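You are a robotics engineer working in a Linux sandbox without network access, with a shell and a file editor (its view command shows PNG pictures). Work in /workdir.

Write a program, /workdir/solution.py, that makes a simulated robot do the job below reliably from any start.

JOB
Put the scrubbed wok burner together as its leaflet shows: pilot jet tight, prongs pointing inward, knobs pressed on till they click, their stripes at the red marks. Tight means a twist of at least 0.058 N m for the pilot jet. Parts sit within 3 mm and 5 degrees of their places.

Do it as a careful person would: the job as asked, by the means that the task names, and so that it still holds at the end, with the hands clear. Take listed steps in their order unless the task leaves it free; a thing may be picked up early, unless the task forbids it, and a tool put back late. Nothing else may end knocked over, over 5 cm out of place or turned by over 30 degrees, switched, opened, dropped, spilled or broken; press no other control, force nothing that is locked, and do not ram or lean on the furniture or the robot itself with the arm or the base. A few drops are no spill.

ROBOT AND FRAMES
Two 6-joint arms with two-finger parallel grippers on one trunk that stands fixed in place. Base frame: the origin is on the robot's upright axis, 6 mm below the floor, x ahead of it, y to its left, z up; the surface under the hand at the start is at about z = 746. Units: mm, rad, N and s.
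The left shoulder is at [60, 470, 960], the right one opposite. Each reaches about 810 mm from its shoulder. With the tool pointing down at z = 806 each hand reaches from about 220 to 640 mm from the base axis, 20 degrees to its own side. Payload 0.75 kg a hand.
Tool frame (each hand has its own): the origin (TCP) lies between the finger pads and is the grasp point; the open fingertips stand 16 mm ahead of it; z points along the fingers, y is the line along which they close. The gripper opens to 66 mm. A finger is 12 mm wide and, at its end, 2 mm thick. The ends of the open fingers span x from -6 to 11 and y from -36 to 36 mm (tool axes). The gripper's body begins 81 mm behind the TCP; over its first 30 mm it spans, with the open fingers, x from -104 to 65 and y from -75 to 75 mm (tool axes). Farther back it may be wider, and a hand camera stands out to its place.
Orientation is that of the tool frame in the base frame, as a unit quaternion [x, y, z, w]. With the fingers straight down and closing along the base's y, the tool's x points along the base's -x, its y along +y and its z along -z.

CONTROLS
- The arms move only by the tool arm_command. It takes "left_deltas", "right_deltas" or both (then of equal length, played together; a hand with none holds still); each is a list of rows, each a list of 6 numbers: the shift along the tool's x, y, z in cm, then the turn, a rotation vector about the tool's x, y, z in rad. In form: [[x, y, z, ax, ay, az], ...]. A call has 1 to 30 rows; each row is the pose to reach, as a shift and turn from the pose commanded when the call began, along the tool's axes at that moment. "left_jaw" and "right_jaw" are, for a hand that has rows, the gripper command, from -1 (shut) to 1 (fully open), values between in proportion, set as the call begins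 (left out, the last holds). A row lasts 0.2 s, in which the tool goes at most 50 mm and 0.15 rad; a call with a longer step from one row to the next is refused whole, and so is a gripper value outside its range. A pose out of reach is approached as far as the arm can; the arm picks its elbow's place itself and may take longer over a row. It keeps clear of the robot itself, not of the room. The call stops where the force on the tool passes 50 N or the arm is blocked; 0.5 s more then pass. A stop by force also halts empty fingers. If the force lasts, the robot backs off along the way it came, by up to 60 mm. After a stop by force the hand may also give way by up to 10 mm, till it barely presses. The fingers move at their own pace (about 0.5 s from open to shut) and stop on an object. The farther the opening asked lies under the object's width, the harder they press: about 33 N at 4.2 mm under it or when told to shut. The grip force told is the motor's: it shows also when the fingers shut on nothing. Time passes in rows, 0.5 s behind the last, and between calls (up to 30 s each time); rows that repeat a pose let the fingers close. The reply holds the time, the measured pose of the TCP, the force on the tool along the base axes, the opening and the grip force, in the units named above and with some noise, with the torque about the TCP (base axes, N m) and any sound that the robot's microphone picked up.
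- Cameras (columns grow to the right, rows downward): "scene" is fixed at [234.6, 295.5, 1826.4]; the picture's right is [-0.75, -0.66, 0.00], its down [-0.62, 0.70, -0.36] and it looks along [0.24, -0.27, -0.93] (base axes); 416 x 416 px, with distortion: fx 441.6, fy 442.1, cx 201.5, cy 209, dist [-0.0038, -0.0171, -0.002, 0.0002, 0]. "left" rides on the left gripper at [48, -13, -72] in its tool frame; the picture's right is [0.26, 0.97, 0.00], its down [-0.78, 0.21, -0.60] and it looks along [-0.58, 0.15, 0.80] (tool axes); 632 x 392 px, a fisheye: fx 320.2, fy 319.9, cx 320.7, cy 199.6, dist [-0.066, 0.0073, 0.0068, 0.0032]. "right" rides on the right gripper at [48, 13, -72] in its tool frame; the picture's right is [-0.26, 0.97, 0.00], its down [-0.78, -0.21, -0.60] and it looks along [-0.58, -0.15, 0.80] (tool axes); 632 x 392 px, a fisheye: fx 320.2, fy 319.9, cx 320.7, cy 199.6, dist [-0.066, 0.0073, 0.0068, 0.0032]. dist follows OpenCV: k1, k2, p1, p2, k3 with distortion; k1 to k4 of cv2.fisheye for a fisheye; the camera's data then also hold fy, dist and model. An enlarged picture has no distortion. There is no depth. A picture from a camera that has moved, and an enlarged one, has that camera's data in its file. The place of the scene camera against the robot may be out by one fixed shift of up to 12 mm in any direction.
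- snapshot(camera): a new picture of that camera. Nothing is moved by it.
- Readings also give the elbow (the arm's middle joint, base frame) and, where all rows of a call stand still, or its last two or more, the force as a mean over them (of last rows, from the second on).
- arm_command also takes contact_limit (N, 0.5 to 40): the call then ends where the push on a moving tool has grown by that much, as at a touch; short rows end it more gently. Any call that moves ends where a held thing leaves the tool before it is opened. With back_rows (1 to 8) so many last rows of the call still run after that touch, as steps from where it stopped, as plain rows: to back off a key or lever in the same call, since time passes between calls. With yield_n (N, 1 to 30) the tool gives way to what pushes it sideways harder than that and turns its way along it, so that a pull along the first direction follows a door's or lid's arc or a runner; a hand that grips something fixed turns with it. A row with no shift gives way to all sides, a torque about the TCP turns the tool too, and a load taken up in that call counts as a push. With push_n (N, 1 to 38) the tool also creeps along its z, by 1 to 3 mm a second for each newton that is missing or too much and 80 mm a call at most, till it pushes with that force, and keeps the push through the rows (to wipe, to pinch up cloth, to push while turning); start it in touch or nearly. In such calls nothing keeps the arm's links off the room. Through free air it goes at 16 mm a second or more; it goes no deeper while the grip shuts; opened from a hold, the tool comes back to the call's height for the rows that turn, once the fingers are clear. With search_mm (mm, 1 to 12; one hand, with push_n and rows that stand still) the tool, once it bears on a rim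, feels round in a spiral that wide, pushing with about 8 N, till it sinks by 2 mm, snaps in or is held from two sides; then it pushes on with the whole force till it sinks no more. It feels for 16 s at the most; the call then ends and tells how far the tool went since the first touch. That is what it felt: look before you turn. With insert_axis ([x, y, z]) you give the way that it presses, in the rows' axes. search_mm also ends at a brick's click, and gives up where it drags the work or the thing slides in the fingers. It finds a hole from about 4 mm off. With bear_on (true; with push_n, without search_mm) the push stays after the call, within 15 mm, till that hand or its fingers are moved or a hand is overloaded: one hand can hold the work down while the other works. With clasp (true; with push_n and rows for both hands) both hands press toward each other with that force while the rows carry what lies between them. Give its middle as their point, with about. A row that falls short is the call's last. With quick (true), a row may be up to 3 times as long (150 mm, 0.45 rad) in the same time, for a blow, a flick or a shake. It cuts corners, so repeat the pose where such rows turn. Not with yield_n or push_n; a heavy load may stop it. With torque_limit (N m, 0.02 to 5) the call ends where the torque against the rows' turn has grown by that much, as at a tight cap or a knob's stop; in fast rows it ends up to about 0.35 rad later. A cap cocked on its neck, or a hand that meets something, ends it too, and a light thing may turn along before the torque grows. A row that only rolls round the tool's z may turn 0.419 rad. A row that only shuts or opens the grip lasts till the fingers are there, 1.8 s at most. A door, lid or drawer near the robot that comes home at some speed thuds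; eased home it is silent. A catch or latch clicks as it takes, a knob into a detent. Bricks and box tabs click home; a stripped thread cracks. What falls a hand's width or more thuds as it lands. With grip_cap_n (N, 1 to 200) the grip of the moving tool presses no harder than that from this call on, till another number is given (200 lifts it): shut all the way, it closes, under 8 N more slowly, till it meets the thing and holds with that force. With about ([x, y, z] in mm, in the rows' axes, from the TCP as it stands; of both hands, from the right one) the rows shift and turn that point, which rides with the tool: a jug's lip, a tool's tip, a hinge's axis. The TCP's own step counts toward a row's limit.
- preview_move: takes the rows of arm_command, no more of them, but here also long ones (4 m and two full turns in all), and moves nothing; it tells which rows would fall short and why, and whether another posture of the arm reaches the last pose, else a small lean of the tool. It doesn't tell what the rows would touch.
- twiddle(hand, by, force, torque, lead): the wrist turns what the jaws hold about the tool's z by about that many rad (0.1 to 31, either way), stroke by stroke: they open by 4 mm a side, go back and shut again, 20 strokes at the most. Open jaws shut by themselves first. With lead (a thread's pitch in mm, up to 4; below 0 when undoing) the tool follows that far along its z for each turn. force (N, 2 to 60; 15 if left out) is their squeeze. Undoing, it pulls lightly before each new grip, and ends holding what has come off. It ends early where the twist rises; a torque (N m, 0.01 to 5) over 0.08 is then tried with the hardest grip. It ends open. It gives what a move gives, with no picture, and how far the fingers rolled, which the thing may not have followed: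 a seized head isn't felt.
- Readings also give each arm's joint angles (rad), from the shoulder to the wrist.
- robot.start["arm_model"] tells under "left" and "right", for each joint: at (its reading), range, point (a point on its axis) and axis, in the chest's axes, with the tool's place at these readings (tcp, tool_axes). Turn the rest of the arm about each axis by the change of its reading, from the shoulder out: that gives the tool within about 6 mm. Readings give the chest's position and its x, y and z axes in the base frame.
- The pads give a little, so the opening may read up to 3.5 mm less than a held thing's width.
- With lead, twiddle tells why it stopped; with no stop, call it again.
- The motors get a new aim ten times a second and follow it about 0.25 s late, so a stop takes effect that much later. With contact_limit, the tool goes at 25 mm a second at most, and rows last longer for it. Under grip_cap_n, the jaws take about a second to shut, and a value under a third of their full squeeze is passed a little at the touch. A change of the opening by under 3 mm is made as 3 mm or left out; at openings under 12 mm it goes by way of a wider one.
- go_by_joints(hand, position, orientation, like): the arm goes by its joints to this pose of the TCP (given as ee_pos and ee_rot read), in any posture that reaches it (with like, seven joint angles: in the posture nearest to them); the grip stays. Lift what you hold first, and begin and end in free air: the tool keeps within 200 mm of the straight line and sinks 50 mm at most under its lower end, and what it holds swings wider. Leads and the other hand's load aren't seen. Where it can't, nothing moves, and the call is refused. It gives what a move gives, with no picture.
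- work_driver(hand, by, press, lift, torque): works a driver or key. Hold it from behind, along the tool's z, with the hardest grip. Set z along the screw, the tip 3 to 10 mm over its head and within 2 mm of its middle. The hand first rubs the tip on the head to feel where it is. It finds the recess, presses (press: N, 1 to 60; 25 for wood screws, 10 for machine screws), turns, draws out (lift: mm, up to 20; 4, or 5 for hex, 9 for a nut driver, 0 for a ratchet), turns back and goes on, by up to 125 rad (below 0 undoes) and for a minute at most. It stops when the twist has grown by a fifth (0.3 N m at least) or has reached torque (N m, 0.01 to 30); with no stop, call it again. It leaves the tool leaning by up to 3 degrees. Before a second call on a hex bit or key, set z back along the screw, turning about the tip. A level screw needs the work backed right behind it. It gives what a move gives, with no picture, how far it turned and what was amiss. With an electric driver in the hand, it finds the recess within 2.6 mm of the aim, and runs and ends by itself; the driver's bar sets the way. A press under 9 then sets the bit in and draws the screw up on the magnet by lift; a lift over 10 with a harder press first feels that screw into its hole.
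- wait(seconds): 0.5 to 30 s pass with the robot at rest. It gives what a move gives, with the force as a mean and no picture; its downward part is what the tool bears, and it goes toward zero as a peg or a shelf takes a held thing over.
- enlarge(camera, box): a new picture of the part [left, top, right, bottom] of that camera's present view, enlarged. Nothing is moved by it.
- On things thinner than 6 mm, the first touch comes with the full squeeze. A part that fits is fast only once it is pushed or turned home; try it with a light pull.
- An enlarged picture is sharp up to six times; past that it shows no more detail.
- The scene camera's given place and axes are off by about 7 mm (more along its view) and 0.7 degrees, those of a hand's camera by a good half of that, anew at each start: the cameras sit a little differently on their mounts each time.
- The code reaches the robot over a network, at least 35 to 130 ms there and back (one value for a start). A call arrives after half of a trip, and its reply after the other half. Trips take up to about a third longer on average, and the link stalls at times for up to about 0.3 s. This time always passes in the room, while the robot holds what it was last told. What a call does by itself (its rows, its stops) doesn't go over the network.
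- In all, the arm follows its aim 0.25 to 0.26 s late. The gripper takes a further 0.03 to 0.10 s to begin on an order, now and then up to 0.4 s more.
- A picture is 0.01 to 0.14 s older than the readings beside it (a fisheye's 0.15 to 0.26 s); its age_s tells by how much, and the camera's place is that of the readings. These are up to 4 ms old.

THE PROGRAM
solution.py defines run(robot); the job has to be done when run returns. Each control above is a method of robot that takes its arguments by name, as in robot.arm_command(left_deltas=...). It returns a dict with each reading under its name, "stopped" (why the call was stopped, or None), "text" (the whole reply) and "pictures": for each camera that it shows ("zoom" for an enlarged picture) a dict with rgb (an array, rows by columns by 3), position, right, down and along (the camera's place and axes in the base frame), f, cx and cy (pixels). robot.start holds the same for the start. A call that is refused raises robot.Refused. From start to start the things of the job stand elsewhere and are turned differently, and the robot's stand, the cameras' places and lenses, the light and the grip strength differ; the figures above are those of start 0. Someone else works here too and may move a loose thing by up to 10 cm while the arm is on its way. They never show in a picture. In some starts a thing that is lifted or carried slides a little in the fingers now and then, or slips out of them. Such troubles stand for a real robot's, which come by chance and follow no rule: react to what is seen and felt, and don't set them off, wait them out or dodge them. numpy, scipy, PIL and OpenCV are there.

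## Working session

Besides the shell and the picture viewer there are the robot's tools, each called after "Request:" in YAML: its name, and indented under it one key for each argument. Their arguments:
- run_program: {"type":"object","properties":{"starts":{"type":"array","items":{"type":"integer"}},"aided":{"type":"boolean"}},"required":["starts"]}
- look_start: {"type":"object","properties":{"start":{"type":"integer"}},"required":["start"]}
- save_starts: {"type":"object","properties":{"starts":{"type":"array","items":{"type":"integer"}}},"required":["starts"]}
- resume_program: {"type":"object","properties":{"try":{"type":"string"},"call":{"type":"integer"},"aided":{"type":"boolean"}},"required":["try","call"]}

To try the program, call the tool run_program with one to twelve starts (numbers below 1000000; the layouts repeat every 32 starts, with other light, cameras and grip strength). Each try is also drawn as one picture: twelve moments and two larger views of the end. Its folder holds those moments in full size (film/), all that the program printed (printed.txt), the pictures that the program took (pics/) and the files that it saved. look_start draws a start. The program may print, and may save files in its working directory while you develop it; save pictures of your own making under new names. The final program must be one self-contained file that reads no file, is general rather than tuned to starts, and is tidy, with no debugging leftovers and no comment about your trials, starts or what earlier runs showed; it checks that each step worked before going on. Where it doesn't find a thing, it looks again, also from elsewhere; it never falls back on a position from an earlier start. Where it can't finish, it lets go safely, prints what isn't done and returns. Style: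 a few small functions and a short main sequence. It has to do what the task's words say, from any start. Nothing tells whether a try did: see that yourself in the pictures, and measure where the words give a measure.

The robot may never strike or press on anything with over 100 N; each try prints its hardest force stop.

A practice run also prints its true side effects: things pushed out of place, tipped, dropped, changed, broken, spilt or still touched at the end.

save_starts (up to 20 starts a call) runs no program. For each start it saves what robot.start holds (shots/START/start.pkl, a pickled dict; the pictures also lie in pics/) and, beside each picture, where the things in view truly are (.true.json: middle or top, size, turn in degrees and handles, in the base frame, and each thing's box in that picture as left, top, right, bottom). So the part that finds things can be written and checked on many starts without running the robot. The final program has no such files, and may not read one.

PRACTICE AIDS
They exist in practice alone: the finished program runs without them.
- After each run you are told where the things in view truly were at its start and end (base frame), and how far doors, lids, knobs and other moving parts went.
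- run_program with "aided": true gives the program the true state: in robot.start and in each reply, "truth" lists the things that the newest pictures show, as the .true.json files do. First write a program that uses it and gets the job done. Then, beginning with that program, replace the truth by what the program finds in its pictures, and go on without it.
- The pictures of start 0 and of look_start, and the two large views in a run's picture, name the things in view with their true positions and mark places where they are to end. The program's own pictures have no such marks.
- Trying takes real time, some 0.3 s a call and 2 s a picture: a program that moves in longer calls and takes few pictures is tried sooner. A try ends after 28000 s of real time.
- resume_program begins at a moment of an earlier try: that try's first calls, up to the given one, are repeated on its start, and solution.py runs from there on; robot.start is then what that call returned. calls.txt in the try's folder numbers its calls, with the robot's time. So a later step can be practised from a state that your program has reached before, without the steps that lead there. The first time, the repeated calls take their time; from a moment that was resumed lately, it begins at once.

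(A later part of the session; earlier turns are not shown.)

```bash
cd /workdir; cat src/1geo.py src/2parts.py src/3vis.py
```

```text
"""Assembles the wok burner: every part is found, gripped and seated by fitting its shape to the cameras' pictures."""
from contextlib import suppress
from copy import copy
from functools import lru_cache
from itertools import product

import cv2
import numpy as np
from numpy.linalg import inv, norm
from scipy.optimize import least_squares
from scipy.spatial.distance import cdist
from scipy.spatial.transform import Rotation

# ---------------------------------------------------------------- poses (4 x 4, mm)

DEG, ORIGIN = np.pi / 180, np.eye(4)


def shift(x=0.0, y=0.0, z=0.0):
    T = np.eye(4)
    T[:3, 3] = x, y, z
    return T


def motion(twist):
    """The pose for three shifts and a rotation vector."""
    T = shift(*twist[:3])
    T[:3, :3] = Rotation.from_rotvec(twist[3:]).as_matrix()
    return T


def twist_of(T):
    return np.concatenate([T[..., :3, 3], Rotation.from_matrix(T[..., :3, :3]).as_rotvec()], -1)


def turn(axis, angle):
    T, c, s = np.tile(np.eye(4), np.shape(angle) + (1, 1)), np.cos(angle), np.sin(angle)
    i, j = {"x": (1, 2), "y": (2, 0), "z": (0, 1)}[axis]
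    T[..., i, i], T[..., i, j], T[..., j, i], T[..., j, j] = c, -s, s, c
    return T


def spins(count):
    return turn("z", np.arange(count) * 2 * np.pi / count)


def apply(T, points):
    return np.asarray(points, float) @ T[:3, :3].T + T[:3, 3]


def unit(v):
    return v / np.maximum(norm(v, axis=-1, keepdims=True), 1e-9)


def blur(mm, rad):
    """The covariance of a pose that is known to within so much."""
    return np.diag(np.r_[np.broadcast_to(mm, 3), np.broadcast_to(rad, 3)] ** 2)


def about(point, T):
    """The motion T, done about a point."""
    return shift(*point) @ T @ shift(*-np.asarray(point, float))


# ---------------------------------------------------------------- shapes

# How each material looks: brightness, yellowness, redness.
IRON, BRASS, STEEL, BOWL = (.25, 0, 0), (.6, .7, .1), (.7, 0, 0), (.36, .08, .03)
RED, WHITE, BLUE, BENCH, MIRROR = (.12, .3, .7), (.8, 0, 0), (.42, -.4, -.15), (.6, 0, 0), (.4, -.2, -.07)


def lathe(profile, sides=48):
    """Rings of a body of revolution; the profile (radius, height) runs outward along its foot first."""
    a = np.arange(sides) * 2 * np.pi / sides
    return np.array([np.c_[r * np.cos(a), r * np.sin(a), np.full(sides, z)] for r, z in profile])


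def boxes(*levels):
    """Rings of a stack of rectangles (x0, x1, y0, y1, z)."""
    return np.array([[(x0, y0, z), (x1, y0, z), (x1, y1, z), (x0, y1, z)] for x0, x1, y0, y1, z in levels], float)


def capped(rings, centre=None):
    """Closes both ends of a stack of rings."""
    ends = [np.tile(r.mean(0) if centre is None else [*centre, r[0, 2]], (len(r), 1)) for r in (rings[0], rings[-1])]
    return np.array([ends[0], *rings, ends[1]])


def block(x0, x1, y0, y1, z0, z1):
    return capped(boxes((x0, x1, y0, y1, z0), (x0, x1, y0, y1, z1)))


class Shape:
    """A surface of quads, made of pieces (rings, look), with its edges and a cloud of points on it."""

    def __init__(self, *pieces, rounding=0):
        self.rounding, quads, looks, edges, sides = rounding, [], [], [], []
        for rings, look in pieces:
            ahead = np.roll(rings, -1, 1)
            q = np.stack([rings[:-1], ahead[:-1], ahead[1:], rings[1:]], 2)
            n = unit(np.cross(q[:, :, 2] - q[:, :, 0], q[:, :, 3] - q[:, :, 1]))
            none = np.zeros_like(n[:1])
            edges += [np.stack([rings, ahead], 2), np.stack([rings[:-1], rings[1:]], 2)]
            sides += [np.stack([np.r_[none, n], np.r_[n, none]], 2), np.stack([np.roll(n, 1, 1), n], 2)]
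            quads.append(q.reshape(-1, 4, 3))
            looks.append(np.tile(look, (len(quads[-1]), 1)))
        self.quads, self.looks = np.concatenate(quads), np.concatenate(looks)
        self.normals = unit(np.cross(self.quads[:, 2] - self.quads[:, 0], self.quads[:, 3] - self.quads[:, 1]))
        self.edges = np.concatenate([e.reshape(-1, 2, 3) for e in edges])
        self.sides = np.concatenate([s.reshape(-1, 2, 3) for s in sides])
        self.sharp = (self.sides[:, 0] * self.sides[:, 1]).sum(1) < .9
        corners = self.quads.reshape(-1, 3)
        self.middle = (corners.min(0) + corners.max(0)) / 2
        self.radius = norm(corners - self.middle, axis=1).max()

    def contours(self, eye):
        """For each crease and outline that faces an eye: its two ends, and the first of them as it shows on a rounded edge."""
        height, both = (self.sides * (eye - self.edges[:, :1])).sum(2, keepdims=True), self.sides.sum(1, keepdims=True)
        facing = (height > 0).sum(1, keepdims=True)
        outward = unit(np.where(facing == 1, (abs(height[:, ::-1]) * self.sides).sum(1, keepdims=True), both))
        inset = self.rounding * (outward - 2 * both / np.maximum((both * both).sum(2, keepdims=True), 1))
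        return np.concatenate([self.edges, self.edges[:, :1] + inset], 1)[np.where(self.sharp, facing.ravel() > 0, facing.ravel() == 1)]

    @lru_cache(None)
    def cloud(self, spacing):
        points = []
        for a, b, c, d in self.quads:
            s = np.linspace(0, 1, int(max(norm(b - a), norm(c - d)) / spacing) + 2)[:, None, None]
            t = np.linspace(0, 1, int(max(norm(d - a), norm(c - b)) / spacing) + 2)[None, :, None]
            points.append(((a + s * (b - a)) * (1 - t) + (d + s * (c - d)) * t).reshape(-1, 3))
        points = np.concatenate(points)
        return points[np.unique(np.round(points / (.8 * spacing)), axis=0, return_index=True)[1]]


def cast(eye, rays, things):
    """Distance and shaded look of what each ray meets among the things (shape, pose)."""
    depth, look = np.full(len(rays), np.inf), np.full((len(rays), 3), np.nan)
    for shape, T in things:
        origin, d = apply(inv(T), eye), rays @ T[:3, :3]
        to = shape.middle - origin
        near = np.flatnonzero((d @ to > np.sqrt(max(to @ to - shape.radius ** 2, 0))) | (norm(to) < shape.radius))
        height = ((shape.quads[:, 0] - origin) * shape.normals).sum(1)
        front = np.flatnonzero(height < -1e-6)
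        if not len(near) or not len(front):
            continue
        q, d32 = shape.quads[front] - origin, d[near].astype("f4")
        walls = np.cross(np.roll(q, -1, 1), q).astype("f4")
        inside = d32 @ walls[:, 0].T >= 0
        for k in (1, 2, 3):
            inside &= d32 @ walls[:, k].T >= 0
        ray, face = np.nonzero(inside)
        ray, face = near[ray], front[face]
        t = height[face] / np.minimum((d[ray] * shape.normals[face]).sum(1), -1e-9)
        order = np.argsort(-t)
        order = order[t[order] < depth[ray[order]]]
        ray, face = ray[order], face[order]
        depth[ray], look[ray] = t[order], shape.looks[face]
        look[ray, 0] *= .35 + .65 * np.clip(1.4 * shape.normals[face] @ T[2, :3], 0, 1)
    return depth, look


# ---------------------------------------------------------------- the burner, its parts and the gripper
# The world frame lies in the middle of the burner, on the deck of its body, with x pointing away from the knobs.

DECK, BOARD_TOP, TABLE_TOP = np.array([-25, 0, 0]), -45, -57
SOCKETS = [turn("z", a * DEG) @ shift(-101) for a in (-135, 135, 45, -45)]
HOLDERS = [shift(-146, 178.5 + 52 * k, BOARD_TOP) for k in range(4)]
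STUD, SHAFTS = shift(-64), [shift(-131, 50), shift(-131, -50)]


def sleeve(T, height):
    outer, inner = (-14.6, 14.6, -10.6, 10.6), (-10.6, 10.6, -6.6, 6.6)
    return apply(T, boxes((*outer, -3), (*outer, height), (*inner, height), (*inner, -3)))


def patch(*corners):
    return capped(np.array([corners], float))[1:]


BODY = Shape((lathe([(73, 1), (0, 1)]), BOWL), (lathe([(77, -3), (77, 5.5), (75.5, 7), (73, 7), (73, 1)]), STEEL),
             (lathe([(31, 1), (31, 6.5), (29.5, 8), (27, 8), (27, 1)], 32), IRON),
             (lathe([(8.7, 1), (8.7, 16.5), (7.2, 18), (3.8, 18)], 24), BRASS), (lathe([(3.8, 18), (0, 18)], 24), IRON),
             (apply(STUD, lathe([(6, 1), (6, 2.8), (3, 2.8), (3, 10.6), (2, 12.3), (0, 12.3)], 16)), BRASS),
             *[(apply(T, lathe([(11, -3), (11, 3.2), (2.9, 3.2), (2.9, 13.3), (2.1, 14.4), (0, 14.4)], 24)), BRASS) for T in SHAFTS],
             *[(apply(T, patch((20.8, 0, .05), (28, -4.3, .05), (28, 4.3, .05))), RED) for T in SHAFTS],
             *[(sleeve(T, 16), IRON) for T in SOCKETS])
CASING = Shape((block(-158.5, 110, -110, 110, BOARD_TOP, 0), STEEL), rounding=4)
BOARD = Shape((block(-180, 160, -370, 370, TABLE_TOP, BOARD_TOP), BLUE), *[(sleeve(T, 14), BLUE) for T in HOLDERS])
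TABLE = Shape((block(-420, 300, -595, 700, TABLE_TOP - 30, TABLE_TOP), BENCH))
SURROUNDINGS = [(CASING, ORIGIN), (BOARD, ORIGIN), (TABLE, ORIGIN)]


def mirrored(rings, opening, look):
    rings = capped(np.array(rings, float)) + [0, opening / 2 + .2, 0]
    return (rings, look), ((rings * [1, -1, 1])[:, ::-1], look)


@lru_cache(None)
def fingertips(opening):
    return Shape(*mirrored([[(-15.1, 3.45, -25), (20.85, 3.45, -25), (16.3, 19.7, -25), (-11, 19.7, -25)],
                            [(-1.43, 0, 16), (8.8, 0, 16), (8.2, 1.8, 16), (-1, 1.8, 16)]], opening, (0, 0, 0)))


@lru_cache(None)
def knuckles(opening):
    return Shape(*mirrored(boxes((-30, 27, 5, 28, -72), (-23, 27, 4, 27, -46), (-21, 27, 4, 25, -38), (-16, 21, 3, 20, -24)), opening, IRON))


PALM = Shape(*[(block(*b), IRON) for b in ((-21, 24, -75, 75, -100, -72), (-66, 24, -32, 32, -200, -97),
                                           (-113, -65, -28, 28, -140, -95), (40, 66, -27, 27, -95, -69))])
CAMERA = 48, 0, -72


def hand_cloud(opening):
    """Points on a hand and between its fingers."""
    return np.concatenate([*(fingertips(round(opening * k)).cloud(5) for k in (.3, .65, 1)), knuckles(round(opening)).cloud(12), PALM.cloud(12)])


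def grips(point, across, reach, width, opening, slants=(0, 60), penalty=0):
    """Tool poses, in a part's frame, that pinch it across an axis at a point, from a range of slants about that axis."""
    line = shift(*point) @ {"x": turn("z", np.pi / 2), "y": ORIGIN, "z": turn("x", np.pi / 2)}[across]
    return [dict(pose=line @ turn("y", np.pi + slant * DEG) @ flip @ shift(-3.6, 0, -reach), width=width, opening=opening, penalty=penalty)
            for slant in range(-175, 181, 5) if slants[0] <= abs(slant) <= slants[1] for flip in spins(2)]


class Kind:
    """A sort of part: its shape and grips, how deep it enters its seat, and how it shows from above."""

    def __init__(self, name, shape, grips, depth, spot, tilts=(0,), round=True, drop=0, weight=.5):
        self.name, self.shape, self.grips, self.depth, self.spot, self.tilts, self.round = name, shape, grips, depth, spot, tilts, round
        self.alike, self.drop, self.weight = spins(36 if round else 1), drop, weight


JET = Kind("pilot jet", Shape((lathe([(0, 0), (3.2, 0)], 16), IRON), (lathe([(3.2, 0), (7, 0), (7, 11.6), (0, 11.6)], 24), BRASS),
                              (lathe([(7.5, 11.6), (7.5, 29.8), (3.5, 36.5), (0, 36.5)], 6), BRASS),
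                              (lathe([(3.9, 34), (3.9, 39.3), (2.2, 40.2), (0, 40.2)], 16), BRASS)),
           grips((0, 0, 22), "y", 14, 14, 30, (0, 95)) + grips((0, 0, 20), "z", 14.5, 40, 54, (0, 0), 6)
           + [grip for z in (8, 18, 28) for grip in grips((0, 0, z), "y", 14, 14, 23, (85, 95), 8)], 7.8, ("brass", 0, 11, 10), (90,))
INNER = Kind("inner burner", Shape((lathe([(9.5, 0), (16, 0), (16, 19.8), (21, 34.2), (21, 40), (12.8, 40), (11.85, 39), (11.85, 20),
                                           (9.5, 20), (9.5, 0)], 32), IRON)),
             grips((0, 0, 36), "y", 8, 42, 60) + grips((0, 0, 12), "y", 13, 32, 50, (85, 140), 6), 17, ("iron", 0, 21, 35))
CROWN = Kind("flame crown", Shape((lathe([(0, 0), (11.2, 0)], 32), MIRROR),
                                  (lathe([(11.2, 0), (11.2, 7.2), (21, 7.2), (21, 18.3), (16.5, 22.2), (0, 23)], 32), BRASS)),
             grips((0, 0, 15), "y", 13, 42, 60, (0, 140)), 7, ("brass", 0, 21, 18))
RING = Kind("burner ring", Shape((lathe([(33.8, 0), (51, 0), (53, 2), (53, 24), (51, 26), (36, 26), (36, 31.6), (34.5, 33), (32, 33),
                                         (32, 1.8), (33.8, 0)]), IRON)),
            grips((0, 42, 33.5), "y", -3, 22, 36, (0, 25)) + grips((0, 42.5, 1.5), "y", 2, 21, 36, (150, 180))
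            + grips((0, 34, 29), "y", 16, 4, 16, (0, 50), 40), 7, ("iron", 32, 53, 24), (0, 12), drop=13, weight=5)
FLAME = Kind("flame ring", Shape((lathe([(38.8, 0), (53, 0), (53, 12.8), (50.6, 16), (36.8, 16), (36.8, 2), (38.8, 0)]), BRASS)),
             grips((0, 44.5, 19.5), "y", 4, 16, 32) + grips((0, 44.5, -2), "y", 4, 16, 32, (140, 180)),
             7, ("brass", 37, 53, 14), (0, 12), drop=10, weight=3)
GUARD = Kind("wind guard", Shape((lathe([(78, 46), (78, 1.7), (79.5, 0), (81.2, 0), (81.2, 46)], 64), MIRROR),
                                 (lathe([(81.2, 46), (78, 46)], 64), WHITE)), grips((0, 79.5, 38), "y", 8, 4, 18), 7, ("edge", 77, 82, 46), weight=3)
PRONG_SIDE = np.array([(-10, 0), (10, 0), (10, 54.8), (45, 54.8), (45, 64), (0, 82), (-10, 82)])
PRONG_GRIPS = (grips((4, 0, 68), "y", 6, 12, 30, (0, 70)) + grips((24, 0, 64), "y", 10, 12, 30, (0, 70), 1)
               + grips((17.5, 0, 60), "x", 10, 55, 66, (0, 70), 2) + grips((17.5, 0, 60), "x", 16, 55, 66, (0, 70), 6)
               + [grip for z in (20, 42) for grip in grips((0, 0, z), "x", 14, 20, 34, (75, 115), 6)])
PRONG = Kind("wok prong", Shape((apply(turn("x", np.pi / 2), capped(np.array([np.insert(PRONG_SIDE, 2, y, 1) for y in (-6, 6)]), (0, 65))), IRON),
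                                rounding=1.3),
             [grip for grip in PRONG_GRIPS if norm(apply(grip["pose"], CAMERA)[:2] * [.7, 1]) > 26], 16, ("iron", 0, 12, 12), (0, 57, 90), False, weight=2)
SOCKET = Kind("socket", Shape((sleeve(ORIGIN, 16), IRON)), grips((0, 0, 11), "y", 12, 21, 40), 0, None, round=False)
KNOB = Kind("gas knob", Shape((lathe([(0, 0), (3.4, 0)], 16), (-.5, .3, .5)), (lathe([(3.4, 0), (18.8, 0), (18.8, 11.4), (0, 11.4)], 32), RED),
                              (block(-18.2, 18.2, -5.6, 5.6, 11.4, 29.6), RED),
                              (patch((2.6, -1.6, 29.8), (18, -1.6, 29.8), (18, 1.6, 29.8), (2.6, 1.6, 29.8)), WHITE)),
            grips((0, 0, 21), "y", 12, 11, 30, (0, 90)) + grips((0, 0, 17), "x", 12, 36, 54, (0, 130), 3), 11, ("red", 0, 18, 15), (0, 30), False)


# ---------------------------------------------------------------- pictures and fitting

class Picture:
    """A camera's picture, as brightness, yellowness and redness, with its lens, its pose and what blocks its view."""

    def __init__(self, data, pose=None, masks=()):
        self.given = shift(*data["position"])
        self.given[:3, :3] = Rotation.from_matrix(np.c_[data["right"], data["down"], data["along"]]).as_matrix()
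        self.pose = self.given if pose is None else pose
        self.masks = [(shape, inv(self.pose) @ T) for shape, T in masks]
        self.focus = np.array([data["f"], data.get("fy", data["f"])])
        self.centre = np.array([data["cx"], data["cy"]]) - .5
        self.fisheye = data["dist"] if data.get("model") == "fisheye" else None
        self.rgb = data["rgb"]
        r, g, b = cv2.split(cv2.GaussianBlur(self.rgb.astype("f4") / 255, (0, 0), .8))
        gain = 1 / (cv2.GaussianBlur((r + g + b) / 3, (0, 0), 8) + .3)
        self.look = cv2.merge([.2 * (r + g + b), np.minimum(r, g) - b + .3 * (r - b), r - g]) * gain[..., None]
        self.size = np.array(self.rgb.shape[1::-1])

    def shrunk(self, factor):
        """The same picture with fewer pixels."""
        small = copy(self)
        small.look = cv2.GaussianBlur(cv2.resize(self.look, None, fx=factor, fy=factor, interpolation=cv2.INTER_AREA), (0, 0), .6)
        small.focus, small.centre, small.size = self.focus * factor, (self.centre + .5) * factor - .5, np.array(small.look.shape[1::-1])
        return small

    def tone(self, name):
        """How much each pixel is of a tone, from 0 to 1."""
        r, g, b = cv2.split(cv2.GaussianBlur(self.rgb.astype("f4") / 255, (0, 0), 1))
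        red, yellow, blue = np.array([r - g, np.minimum(r, g) - b, b - r]) / (r + g + b + .1)
        factors = {"red": [red / .3], "brass": [yellow / .2, 2.5 - red / .1], "iron": [2.5 - np.maximum(r, b) / .2, 1.3 - blue / .15],
                   "edge": [norm(np.gradient(self.look, axis=(0, 1)), axis=(0, 3)) / .06]}
        return np.clip(factors[name], 0, 1).prod(0)

    def project(self, points):
        p = apply(inv(self.pose), points)
        if self.fisheye is None:
            return self.centre + self.focus * p[..., :2] / np.maximum(p[..., 2:], 1e-3)
        r = norm(p[..., :2], axis=-1, keepdims=True) + 1e-9
        a = np.minimum(np.arctan2(r, p[..., 2:]), 1.3)
        return self.centre + self.focus * p[..., :2] / r * a * np.polyval([*self.fisheye[::-1], 1], a * a)

    def holds(self, pixels, margin=3):
        inside = ((pixels > margin) & (pixels < self.size - 1 - margin)).all(-1)
        return inside if self.fisheye is None else inside & (norm(pixels - self.centre, axis=-1) < 305)

    def free(self, rays):
        """How far the view is free along these rays."""
        return cast(np.zeros(3), rays @ self.pose[:3, :3], self.masks)[0]

    def at(self, pixels):
        flat = pixels.reshape(len(pixels), -1, 2).astype("f4")
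        return cv2.remap(self.look, flat, None, cv2.INTER_LINEAR, borderMode=cv2.BORDER_REPLICATE).reshape(*pixels.shape[:-1], 3)


class Outline:
    """Points on the edges that some things should show in a picture, and the change of look across each."""

    def __init__(self, picture, things, others=(), count=500):
        self.picture, eye = picture, picture.pose[:3, 3]
        ends = np.concatenate([apply(T, shape.contours(apply(inv(T), eye))) for shape, T in things])
        a, b = ends[:, 0], ends[:, 1]
        length = norm(unit(b - eye) - unit(a - eye), axis=1) * picture.focus[0]
        length *= picture.holds(picture.project((a + b) / 2)) | (length > 40)
        marks = np.arange(1.5, length.sum(), spacing := max(3, length.sum() / (2 * count)))
        k = np.searchsorted(np.cumsum(length), marks)
        along = (np.cumsum(length)[k] - marks) / length[k]
        points, tangent = b[k] + along[:, None] * (a - b)[k], unit(b - a)[k]
        keep = picture.holds(picture.project(points))
        points, tangent, inset = points[keep], tangent[keep], (ends[:, 2] - a)[k[keep]]
        rays, distance = unit(points - eye), norm(points - eye, axis=1)
        across = unit(np.cross(rays, tangent)) / picture.focus[0]
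        fan = np.concatenate([rays, rays - 1.6 * across, rays + 1.6 * across])
        depth, look = cast(eye, fan, [*things, *others])
        depth, look = depth.reshape(3, -1), look.reshape(3, -1, 3)
        step = look[2] - look[1]
        keep = (depth[0] > distance - .5) & (depth[1:].max(0) > distance - 6) & ~(norm(step, axis=1) < .06)
        aside = across * (3 + picture.focus[0] / 150)
        keep[keep] = picture.free(np.r_[(rays - aside)[keep], (rays + aside)[keep]]).reshape(2, -1).min(0) > distance[keep] - 2
        self.points, self.step = (points + inset)[keep], step[keep]
        self.normal = unit(picture.project(self.points + (across * distance[:, None])[keep]) - picture.project(self.points))
        self.contrast = np.clip(np.nan_to_num(norm(self.step, axis=1), nan=.2) / .3, .3, 1)
        self.weight = self.contrast / self.overlap(spacing)

    def overlap(self, spacing):
        """How many edges fall together in the picture at each point."""
        pixels = self.picture.project(self.points).astype("f4")
        across, along = [abs(n @ pixels.T - (n * pixels).sum(1)[:, None]) for n in np.array([self.normal, self.normal[:, ::-1] * [1, -1]], "f4")]
        return (np.maximum(1 - along / np.float32(spacing), 0) * (across < 1.5)).sum(1)

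    def response(self, pixels):
        """How well the picture changes as expected at these pixels (points x places x 2), from 0 to 1."""
        n = self.normal[:, None]
        change = self.picture.at(pixels + n) - self.picture.at(pixels - n)
        signed, size = (change * unit(np.nan_to_num(self.step))[:, None]).sum(2), norm(change, axis=2)
        return np.where(np.isnan(self.step[:, :1]), .7 * size, np.maximum(signed, 0) + .15 * size)

    def peaks(self, points, reach):
        """Offsets along the normals and strengths of the four best edges near each point."""
        s = np.arange(-reach - 1, reach + 1.1, .5 if reach < 8 else 1)
        start = self.picture.project(points)
        line = start[:, None] + s[None, :, None] * self.normal[:, None]
        side = self.normal[:, None, ::-1] * [1.2, -1.2]
        r = (self.response(line - side) + self.response(line) + self.response(line + side)) / 3
        a, b, c = r[:, :-2], r[:, 1:-1], r[:, 2:]
        strength = np.where((b > a) & (b >= c), b, 0)
        place = s[1:-1] + (s[1] - s[0]) * np.clip((c - a) / (2 * np.maximum(2 * b - a - c, 1e-9)), -.5, .5)
        best = np.argsort(-strength, 1)[:, :4]
        strength = np.take_along_axis(strength, best, 1) / (.06 * self.contrast[:, None])
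        return (start * self.normal).sum(1)[:, None] + np.take_along_axis(place, best, 1), strength ** 2 / (1 + strength ** 2)

    def slide(self, reach, stride=1):
        """The shift in the picture, within reach, at which the outline fits best, and its score."""
        g = np.arange(-reach, reach + 1, stride)
        shifts = np.stack(np.meshgrid(g, g), 2).reshape(-1, 2)
        r = self.response(self.picture.project(self.points)[:, None] + shifts) / (.06 * self.contrast[:, None])
        score = self.weight @ (r * r / (1 + r * r)) / (self.weight.sum() + 3)
        return shifts[score.argmax()], score.max()


def fit(pictures, things, others=(), pivot=None, sigma=(10, .1), reaches=(12, 5, 3), count=500):
    """The rigid motion of the things that makes their edges meet those in the pictures, its score and covariance.

    sigma gives the spread expected of the shift and of the turn about the pivot: two or six numbers, or a covariance."""
    pivot = apply(things[0][1], things[0][0].middle) if pivot is None else pivot
    prior = inv(sigma) if np.ndim(sigma) == 2 else np.diag(np.repeat(sigma, 6 // len(sigma)) ** -2.)
    x, score, info = np.zeros(6), 0., prior
    for reach in reaches:
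        M = about(pivot, motion(x))
        outlines = [Outline(p, [(s, M @ T) for s, T in things], others, count) for p in pictures]
        outlines = [(o, apply(inv(M), o.points), *o.peaks(o.points, reach)) for o in outlines if len(o.points) > 5]
        if not outlines:
            return M, 0., inv(prior)
        for width in np.geomspace(reach / 2, max(reach / 6, .7), 5):
            M, info, pull, met, due = about(pivot, motion(x)), prior.copy(), -prior @ x, 0, 3
            for o, points, places, strength in outlines:
                p = apply(M, points)
                now = o.picture.project(p)
                slope = np.stack([((o.picture.project(p + .01 * e) - now) * o.normal).sum(1) * 100 for e in np.eye(3)], 1)
                J = np.c_[slope, np.cross(p - pivot - x[:3], slope)]
                gap = places - (now * o.normal).sum(1)[:, None]
                w = strength * np.exp(-gap ** 2 / (2 * width ** 2))
                w *= (o.weight / (w.sum(1) + .15) / (4 * width ** 2))[:, None]
                info += J.T @ (J * w.sum(1)[:, None])
                pull += J.T @ (w * gap).sum(1)
                met += o.weight @ (strength * np.exp(-gap ** 2 / 4.5)).max(1)
                due += o.weight.sum()
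            step = np.linalg.solve(info, pull)
            x, score = np.r_[x[:3] + step[:3], twist_of(motion(step) @ motion(x))[3:]], met / due
    return about(pivot, motion(x)), score, inv(info)
```

```bash
cd /workdir; cat src/6see.py src/7plan.py
```

```text
# ---------------------------------------------------------------- finding things

def lock(pictures, things, others, sigma, reaches):
    """Corrects the pose of a camera's pictures by things whose places are known; returns the score."""
    M, score, _ = fit(pictures, things, others, sigma=sigma, reaches=reaches)
    for picture in pictures:
        picture.pose = inv(M) @ picture.pose
    return score


def lock_roughly(picture, yaws, reach):
    """Finds the burner in a picture whose pose is only roughly known; returns the score."""
    start, things, tries = picture.pose, [(BODY, ORIGIN), *SURROUNDINGS[:2]], []
    for yaw in yaws:
        picture.pose = turn("z", yaw * DEG) @ start
        (right, down), _ = Outline(picture, things[:2], SURROUNDINGS[1:], 150).slide(reach, 2)
        picture.pose = picture.pose @ motion(np.array([0, 0, 0, down, -right, 0]) / picture.focus[0])
        lock([picture], things, SURROUNDINGS[2:], (20, 20, 20, .08, .08, .1), (16, 12, 8, 5))
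        tries.append((lock([picture], things[:1], SURROUNDINGS, (5, .02), (5, 3)), picture.pose))
    score, picture.pose = max(tries, key=lambda t: t[0])
    return score


def likeness(pictures, kind, points, earlier=()):
    """How much the patch about each point of a grid looks like a kind of part in some pictures, and differs from the same views earlier."""
    (tone, inner, outer, _), match = kind.spot, np.zeros(points.shape[:2])
    r = norm(np.mgrid[-outer - 10:outer + 11:2, -outer - 10:outer + 11:2], axis=0)
    on, around = (r >= inner) & (r <= outer), (r > inner - 10) & (r < outer + 10) & ((r < inner - 2) | (r > outer + 2))
    for k, picture in enumerate(pictures):
        pixels = picture.project(points)
        toned = cv2.remap(picture.tone(tone), pixels.astype("f4"), None, cv2.INTER_LINEAR, borderMode=cv2.BORDER_REPLICATE)
        for old in earlier[k::len(pictures)]:
            toned *= np.clip(norm(picture.at(pixels) - old.at(before := old.project(points)), axis=2) / .03 - 1, 0, 1) * old.holds(before)
        match = np.maximum(match, cv2.filter2D(toned, -1, on / on.sum() - around / around.sum()) * picture.holds(pixels, 15))
    return match


def spots(pictures, kind, known, earlier):
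    """Rays from a camera to the patches of its pictures that look most like a kind of part, and did not in earlier pictures."""
    height, eye = kind.spot[3], pictures[0].pose[:3, 3]
    x, y = np.meshgrid(np.arange(-420, 280, 2), np.arange(-560, 376, 2), indexing="ij")
    points = np.stack([x, y, np.full(x.shape, BOARD_TOP + height)], 2)
    match, stale = likeness(pictures, kind, points), cv2.dilate(likeness(earlier, kind, points), np.ones((7, 7)))
    both = match + likeness([picture for picture in pictures if earlier and picture.fisheye is None], kind, points, earlier)
    peaks = (both == cv2.dilate(both, np.ones((19, 19)))) & (both > .1) & ((x < 160) | (abs(y) > 230))
    rays = unit(points[peaks] + [0, 0, min(kind.shape.middle[2] - height, 0)] - eye)
    rank = (both - .75 * np.minimum(match, stale))[peaks] * np.where(np.isinf(cast(eye, rays, SURROUNDINGS[:1])[0]), 1, .6)
    rays = rays[np.argsort(-rank)]
    return rays[np.isinf(cast(eye, rays, known)[0]) & np.isinf(pictures[0].free(rays))]


def hides(picture, thing):
    """Whether a thing hides the edges that the burner's body has behind it, as it must if it is really there."""
    outline, eye = Outline(picture, [(BODY, ORIGIN)], SURROUNDINGS, 2000), picture.pose[:3, 3]
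    behind = np.isfinite(cast(eye, unit(outline.points - eye), [thing])[0])
    return behind.sum() < 20 or outline.peaks(outline.points, 1)[1][behind, 0].mean() < .5


def attitudes(kind, tilts):
    """Turns of a part that cover all ways to lie at these tilts."""
    rolls = spins(1) if kind.round else spins(12)
    return [yaw @ turn("y", tilt * DEG) @ roll for tilt in tilts for yaw in spins(1 + int(15 * np.sqrt(np.sin(tilt * DEG)))) for roll in rolls]


def evidence(picture, thing, others):
    """The length of a thing's edges that a picture shows, less what would be seen by chance."""
    outline = Outline(picture, [thing], others, 5000)
    return outline.weight @ (outline.peaks(outline.points, 2)[1][:, 0] - .35) if len(outline.points) else 0


def matches(rough, fine, shape, turns, ray, terrain, others):
    """The scores and poses of the best few fits of a shape that lies, turned in one of some ways, about where a ray meets the ground."""
    eye, reach, tries = fine.pose[:3, 3], 26 if shape is PRONG.shape else 13 if rough is fine else 20, []
    for R in turns:
        T = terrain.landing(shape, R, eye, ray)
        scale, outline = norm(apply(T, shape.middle) - eye) / rough.focus[0], Outline(rough, [(shape, T)], others, 60)
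        if len(outline.points) > 8:
            pixels, score = outline.slide(int(reach / scale), max(1, round(reach / 16 / scale)))
            tries.append((score, shift(*rough.pose[:3, :2] @ pixels * scale) @ T))
    for picture, keep, reaches in ((rough, 20, (12, 7) if rough is fine else (6, 4, 3)), (fine, 4, (9, 5, 3))):
        best, tries = sorted(tries, key=lambda t: -t[0])[:keep], []
        for _, T in best:
            T = terrain.landing(shape, T, eye, unit(apply(T, shape.middle) - eye))
            M, score, _ = fit([picture], [(shape, T)], others, sigma=(3, 3, 1, .15, .15, .15), reaches=reaches, count=200)
            tries.append((score, M @ T))
    return tries


def search(picture, kind, ray, terrain, others, fallen):
    """The score, pose and evidence of a part that lies, any way up, about where a ray meets the ground.

    A good fit in a usual attitude settles the matter; but a crown or ring that may have fallen looks much the same upside down."""
    shape, found, overturned = kind.shape, [], fallen and kind in (CROWN, RING, FLAME)
    odd = range(0, 181, 30) if kind.weight < 3 else [0, 15, 30] + [90, 150, 165] * overturned
    coarse = picture.shrunk(min((BOARD_TOP - picture.pose[2, 3]) / ray[2] / picture.focus[0] / np.sqrt(shape.radius / 14), 1))
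    for tilts, rough, trust in (([180] * overturned, picture, 1), (kind.tilts, picture, 1), (odd, coarse, .8)):
        found += [(score, T, trust * evidence(picture, (shape, T), others))
                  for score, T in matches(rough, picture, shape, attitudes(kind, tilts), ray, terrain, others) if hides(picture, (shape, T))]
        best = max(found, key=lambda t: t[2], default=(0, None, 0))
        if best[0] > .66 and tilts is kind.tilts:
            break
    return best


def track(picture, shape, T, spread, others, doubt):
    """The score, pose and spread of a thing in a picture, given a rough pose and the spread of that.

    doubt is the spread of the picture's own pose. A thing that shows far from where it was expected is taken to have moved."""
    middle, eye, wide = apply(T, shape.middle), picture.pose[:3, 3], spread + blur(1, .06)
    scale, sigma, tries = norm(middle - eye) / picture.focus[0], np.sqrt(np.diag(wide)), []
    reach = int(np.clip((2 * sigma[:3].max() + shape.radius * np.median(sigma[3:])) / scale, 6, 40))
    for k, start in enumerate([*np.zeros((2, 6)), *np.eye(6)[3:], *-np.eye(6)[3:]]):
        guess = about(middle, motion(1.3 * wide @ (start / sigma))) @ T
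        outline = Outline(picture, [(shape, guess)], others, 100)
        if len(outline.points) > 8:
            if k:
                guess = shift(*picture.pose[:3, :2] @ outline.slide(reach, 2)[0] * scale) @ guess
            guess = fit([picture], [(shape, guess)], others, sigma=wide, reaches=(min(reach, 20), min(reach, 10), 6) if k else (8, 5), count=200)[0] @ guess
            off = twist_of(about(-middle, guess @ inv(T)))
            tries.append((evidence(picture, (shape, guess), others) - off @ np.linalg.solve(wide, off), guess))
    if not tries:
        return np.nan, T, spread
    guess, loose = max(tries, key=lambda t: t[0])[1], blur(3, .1)
    M, score, cov = fit([picture], [(shape, guess)], others, sigma=loose, reaches=(4, 3))
    seen, ray, off = inv(cov) - inv(loose), np.r_[.01 * (middle - eye), 0, 0, 0], twist_of(about(-middle, M @ guess @ inv(T)))
    seen = np.linalg.solve(4 * np.eye(6) + seen @ (doubt + np.outer(ray, ray)), seen)
    surprise = off @ np.linalg.solve(np.eye(6) + seen @ spread, seen) @ off
    spread = inv(seen + inv(spread) / max(surprise / 4, 1))
    return score, about(middle, motion(spread @ seen @ off)) @ T, spread


# ---------------------------------------------------------------- planning

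class Terrain:
    """The heights of all that stands on the table, on a grid."""
    CELL, CORNER, CELLS = 2, np.array([-500, -700]), np.array([450, 700])

    def __init__(self, things, stand, board):
        grid = np.stack(np.meshgrid(*[c + self.CELL * np.arange(n) for c, n in zip(self.CORNER, self.CELLS)], 0, indexing="ij"), -1)[:, :, 0]
        x, y, _ = np.moveaxis(apply(inv(board), grid), 2, 0)
        leaflet, cloth = (x > 160) & (abs(y) < 240), (y > 380) & (abs(x + 30) < 140)
        areas = [(abs(grid + [25, 0, 0]) <= [134, 110, 0]).all(2), (abs(x + 10) <= 170) & (abs(y) <= 370), leaflet, cloth, apply(inv(stand), grid)[..., 0] < 195]
        self.exact = np.select(areas, [0, BOARD_TOP, 4 * (x - 170), np.minimum(.6 * (y - 445), 100), stand[2, 3] + 850], TABLE_TOP)
        for shape, T in [(BODY, ORIGIN), (BOARD, board), *things]:
            points = apply(T, shape.cloud(1.7))
            np.maximum.at(self.exact, self.cells(points), points[:, 2])
        self.near, self.wide = [cv2.dilate(self.exact, cv2.getStructuringElement(cv2.MORPH_ELLIPSE, (n, n))) for n in (3, 11)]
        self.firm = cv2.erode(np.where(leaflet | cloth, TABLE_TOP, self.exact), np.ones((5, 5)))

    def cells(self, points):
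        index = np.clip(np.rint((points[..., :2] - self.CORNER) / self.CELL), 0, self.CELLS - 1).astype(int)
        return index[..., 0], index[..., 1]

    def gap(self, poses, points, heights):
        """How far the points, carried to each of the poses, stay above the heights."""
        p = points @ np.swapaxes(poses[..., :3, :3], -1, -2) + poses[..., None, :3, 3]
        return (p[..., 2] - heights[self.cells(p)]).min(-1)

    def landing(self, shape, R, eye, ray):
        """The pose of a shape, turned by R, that has come down along a ray with its middle until it rests."""
        centred, height = shift(*-apply(R, shape.middle)) @ R, BOARD_TOP + 20
        for _ in range(3):
            height -= self.gap(shift(*eye + ray * (height - eye[2]) / ray[2]) @ centred, shape.cloud(5), self.firm)
        return shift(*eye + ray * (height - eye[2]) / ray[2]) @ centred

    def crowding(self, poses, opening):
        """How closely tool poses pass the things around them: infinite where they would touch."""
        tips, rest = fingertips(opening).cloud(5), np.r_[knuckles(opening).cloud(12), PALM.cloud(16)]
        clear = (self.gap(poses, tips, self.exact) > 0) & (self.gap(poses, rest, self.near) > 4)
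        wide = np.minimum(self.gap(poses, tips, self.wide), self.gap(poses, rest, self.wide) - 14)
        return np.where(clear, np.clip(-wide / 5, 0, 2) + np.clip(-3 * self.gap(poses, tips, self.near), 0, 15), np.inf)

    def headroom(self, T, points, margin):
        """How far a pose has to rise for the points that it carries to pass over everything."""
        return max(0., margin - self.gap(T, points, self.wide))


def options(arms, kind, pose, terrain, seating=0, choice=None):
    """For each arm and grip, the cost of holding a part in a pose, and the tool's pose in the part's frame.

    A ring that is let go over its seat may lean; with a seating of 1, as far as to touch down with its edge."""
    choice, leans = choice or kind.grips, np.unique(np.linspace(-1, 1, 5) * seating * kind.drop / kind.shape.radius)
    leaning = np.array([[motion(np.r_[0, 0, 0, lean * g["pose"][:3, 1]]) @ g["pose"] for g in choice] for lean in leans])
    holds, costs, best = np.concatenate(kind.alike[:, None, None] @ leaning), [], []
    tools = pose @ holds
    slant = np.arccos(np.clip(-tools[..., 2, 2], -1, 1))
    for arm in arms:
        cost = np.maximum(strain(q := arm.solve(tools)), strain(arm.solve(shift(z=35) @ tools)))
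        cost += 3 * slant ** 2 - tools[..., 2, 0] + 4 * np.resize(abs(leans), (len(holds), 1)) + [g["penalty"] / 2 for g in choice]
        if kind is GUARD and not seating:
            cost += 8 * np.maximum(moment(q, kind.weight) - 10.2, 0)
        cost[slant > 72 * DEG] = np.inf
        for k, grip in enumerate(choice):
            cost[np.argsort(cost[:, k])[14 * len(leans):], k] = np.inf
            left = np.isfinite(cost[:, k])
            if left.any():
                cost[left, k] += terrain.crowding(tools[left, k], min(grip["width"] + 4, 66) if seating else grip["opening"])
        costs.append(cost.min(0))
        best.append(holds[cost.argmin(0), np.arange(len(choice))])
    return np.concatenate(costs), np.concatenate(best)


def free_places(radius, terrain):
    """Patches of the table in front of the burner on which nothing lies."""
    clear = lathe([(r, 1) for r in np.arange(0, radius + 5, 10)]).reshape(-1, 3)
    return [T for y in range(-240, 161, 80) if terrain.gap(T := shift(-190 - max(radius, 70), y, TABLE_TOP), clear, terrain.wide) > 0]


def stands(part, terrain):
    """Ways to set a part down for a new grip: the pose to let go in, and the pose in which it then rests."""
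    kind, lying = part.kind, part.pose[2, 2] < .7
    if kind is PRONG and not lying:
        return [(T @ R, T @ R) for T in SOCKETS for R in spins(2) if terrain.gap(T, np.array([[0, 0, 20]]), terrain.near) > 0]
    turns = [(R, R) for R in spins(1 if kind.round else 8) if kind is not PRONG]
    if kind is KNOB:
        turns += [(R @ turn("x", lean * DEG), R) for R in spins(8) for lean in (35, -35)]
    if lying:
        turns += [(R, R) for R in spins(8) @ (turn("y", np.pi / 2) if kind.round else shift(*-part.pose[:3, 3]) @ part.pose)]
    return [tuple(T @ shift(z=-apply(R, kind.shape.cloud(5))[:, 2].min()) @ R for R in pair)
            for T in free_places(kind.shape.radius, terrain) for pair in turns]


def about_seat(bench, part):
    """The terrain that the fingers must clear at a part's seat; the one inside the burner ring may brush the crown."""
    return bench.terrain(part, *[p for p in bench.parts if part.kind is RING and p.kind in (INNER, CROWN)])


class Move:
    """One arm's taking a part and setting it down at a goal.

    A prong is set down bowed a little, since one let go leaning backward rocks over and stays on its toe.
    A knob is set down turned a little, since the yielding wrist twists it back as it presses."""
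    DETOUR, BOW, TWIST = 3, 1.5 * DEG, 1 * DEG

    def __init__(self, arms, part, place, rest, taking, giving, later):
        k = np.argmin(taking[0] + giving[0])
        self.arm, self.other = arms if k < len(part.kind.grips) else arms[::-1]
        self.part, self.grip, self.cost, self.last = part, part.kind.grips[k % len(part.kind.grips)], taking[0][k] + giving[0][k] + later, not later
        self.hold, self.place, self.rest = taking[1][k], place, rest
        allowance = {PRONG: turn("y", self.BOW), KNOB: turn("z", -self.TWIST * self.arm.side)}.get(part.kind, ORIGIN)
        self.goal = place @ allowance @ giving[1][k] @ inv(self.hold)

    def adapt(self, bench):
        """Turns the goal of a round part to suit the way it really sits in the hand."""
        (cost,), (hold,) = options([self.arm], self.part.kind, self.place, about_seat(bench, self.part), 1.1, [dict(self.grip, pose=self.hold)])
        if np.isfinite(cost):
            self.goal = self.place @ hold @ inv(self.hold)
        elif self.arm.solve(self.over(0))[2] < LOWEST[2]:
            raise Mishap(f"the {self.part.kind.name} sits askew in the hand")

    def foot(self):
        """Where the middle of the part's foot is in the tool's frame."""
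        return inv(self.hold)[:3, 3]

    def over(self, height, inward=0, aside=0):
        """The tool's pose with the part over its goal, and off it toward the shoulder or to the side."""
        x, y = unit(self.arm.inward(self.goal))
        return shift(inward * x - aside * y, inward * y + aside * x, height) @ self.goal @ self.hold


def cheapest(moves):
    return min((move for move in moves if move and np.isfinite(move.cost)), key=lambda move: move.cost, default=None)


def plan(bench, part, seat):
    """The first move of the best way to bring a part to its seat, by way of up to two stands."""
    arms, kind, terrain = bench.arms, part.kind, bench.terrain(part)
    taking, seating = options(arms, kind, part.pose, terrain), options(arms, kind, shift(z=kind.drop) @ seat, about_seat(bench, part), .6)
    moves, detour = [Move(arms, part, seat, seat, taking, seating, 0)], Move.DETOUR * (2 if kind is PRONG else 1)
    if moves[0].cost > taking[0].min() + seating[0].min() + detour:
        places = stands(part, terrain)
        giving = [options(arms, kind, put, terrain) for put, _ in places]
        retaking = np.array([g[0] if np.allclose(put, rest) else options(arms, kind, rest, terrain)[0] + 3 for g, (put, rest) in zip(giving, places)])
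        if places:
            later = (retaking + seating[0]).min(1) + detour
            later = np.minimum(later, ((retaking[:, None] + np.array([g[0] for g in giving])).min(2) + later).min(1) + detour)
            moves += [Move(arms, part, *place, taking, g, cost) for place, g, cost in zip(places, giving, later)]
    return cheapest(moves)


def make_way(bench, part):
    """The move that takes the nearest loose neighbour of a part off to a stand."""
    loose = [p for p in bench.parts if p is not part and p.seat is None and p.pose is not None]
    other = min(loose, key=lambda p: norm(p.middle() - part.middle()) - p.kind.shape.radius, default=part)
    arms, kind, terrain = bench.arms, other.kind, bench.terrain(other)
    taking = options(arms, kind, other.pose, terrain)
    return cheapest(Move(arms, other, put, rest, taking, options(arms, kind, put, terrain), 1) for put, rest in stands(other, terrain)
                    if norm(other.middle() - part.middle()) < 120 < norm(put[:3, 3] - part.middle()))


def strokes(bench, part, seat):
    """The arm, and its tool's poses, that give the pilot jet a quarter turn most easily."""
    terrain, found = bench.terrain(part), []
    for arm, grip in product(bench.arms, grips((0, 0, 21), "y", 5, 14, 30, (0, 55))):
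        tools = seat @ spins(24)[::-1] @ grip["pose"]
        cost = strain(q := arm.solve(tools)) + terrain.crowding(tools, 30) + 3 * np.arccos(-tools[0, 2, 2]) ** 2
        cost[abs(q - np.roll(q, 1, 0)).max(1) > 1] = np.inf
        found += [(np.roll(cost, -k)[:7].max(), arm, np.roll(tools, -k, 0)[:7]) for k in range(24)]
    return min(found, key=lambda f: f[0])[1:]


def pulls(bench):
    """How each arm should draw the burner toward itself, so that the far sockets come within easy reach; 35 mm in all at most."""
    ways = np.array([[arm.inward(far) for far in SOCKETS[:2]] for arm in bench.arms])
    loose, toward = np.concatenate([apply(T, shape.cloud(5)) for shape, T in bench.things()]), unit(ways.sum(1))
    vacant = [all(norm((T - far)[:3, 3]) > 10 for _, T in bench.things()) for far in SOCKETS[:2]]

    def room(slide):
        return (abs(loose[loose[:, 2] < -5, :2] - slide + [24, 0]) - [134, 110]).max(1).min(initial=30)

    def cost(lengths):
        slide = lengths @ toward
        barred = norm(slide - bench.board[:2, 3]) > 35 or room(slide) < room(0)
        excess = np.maximum(norm(ways - slide, axis=2) - [[720, 735], [735, 720]], 0).min(0)
        return excess ** 2 @ vacant + (1e6 if barred else 200) * np.count_nonzero(lengths)
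    return np.diag(min(product((0, 12, 19, 26, 33), repeat=2), key=cost)) @ toward
```

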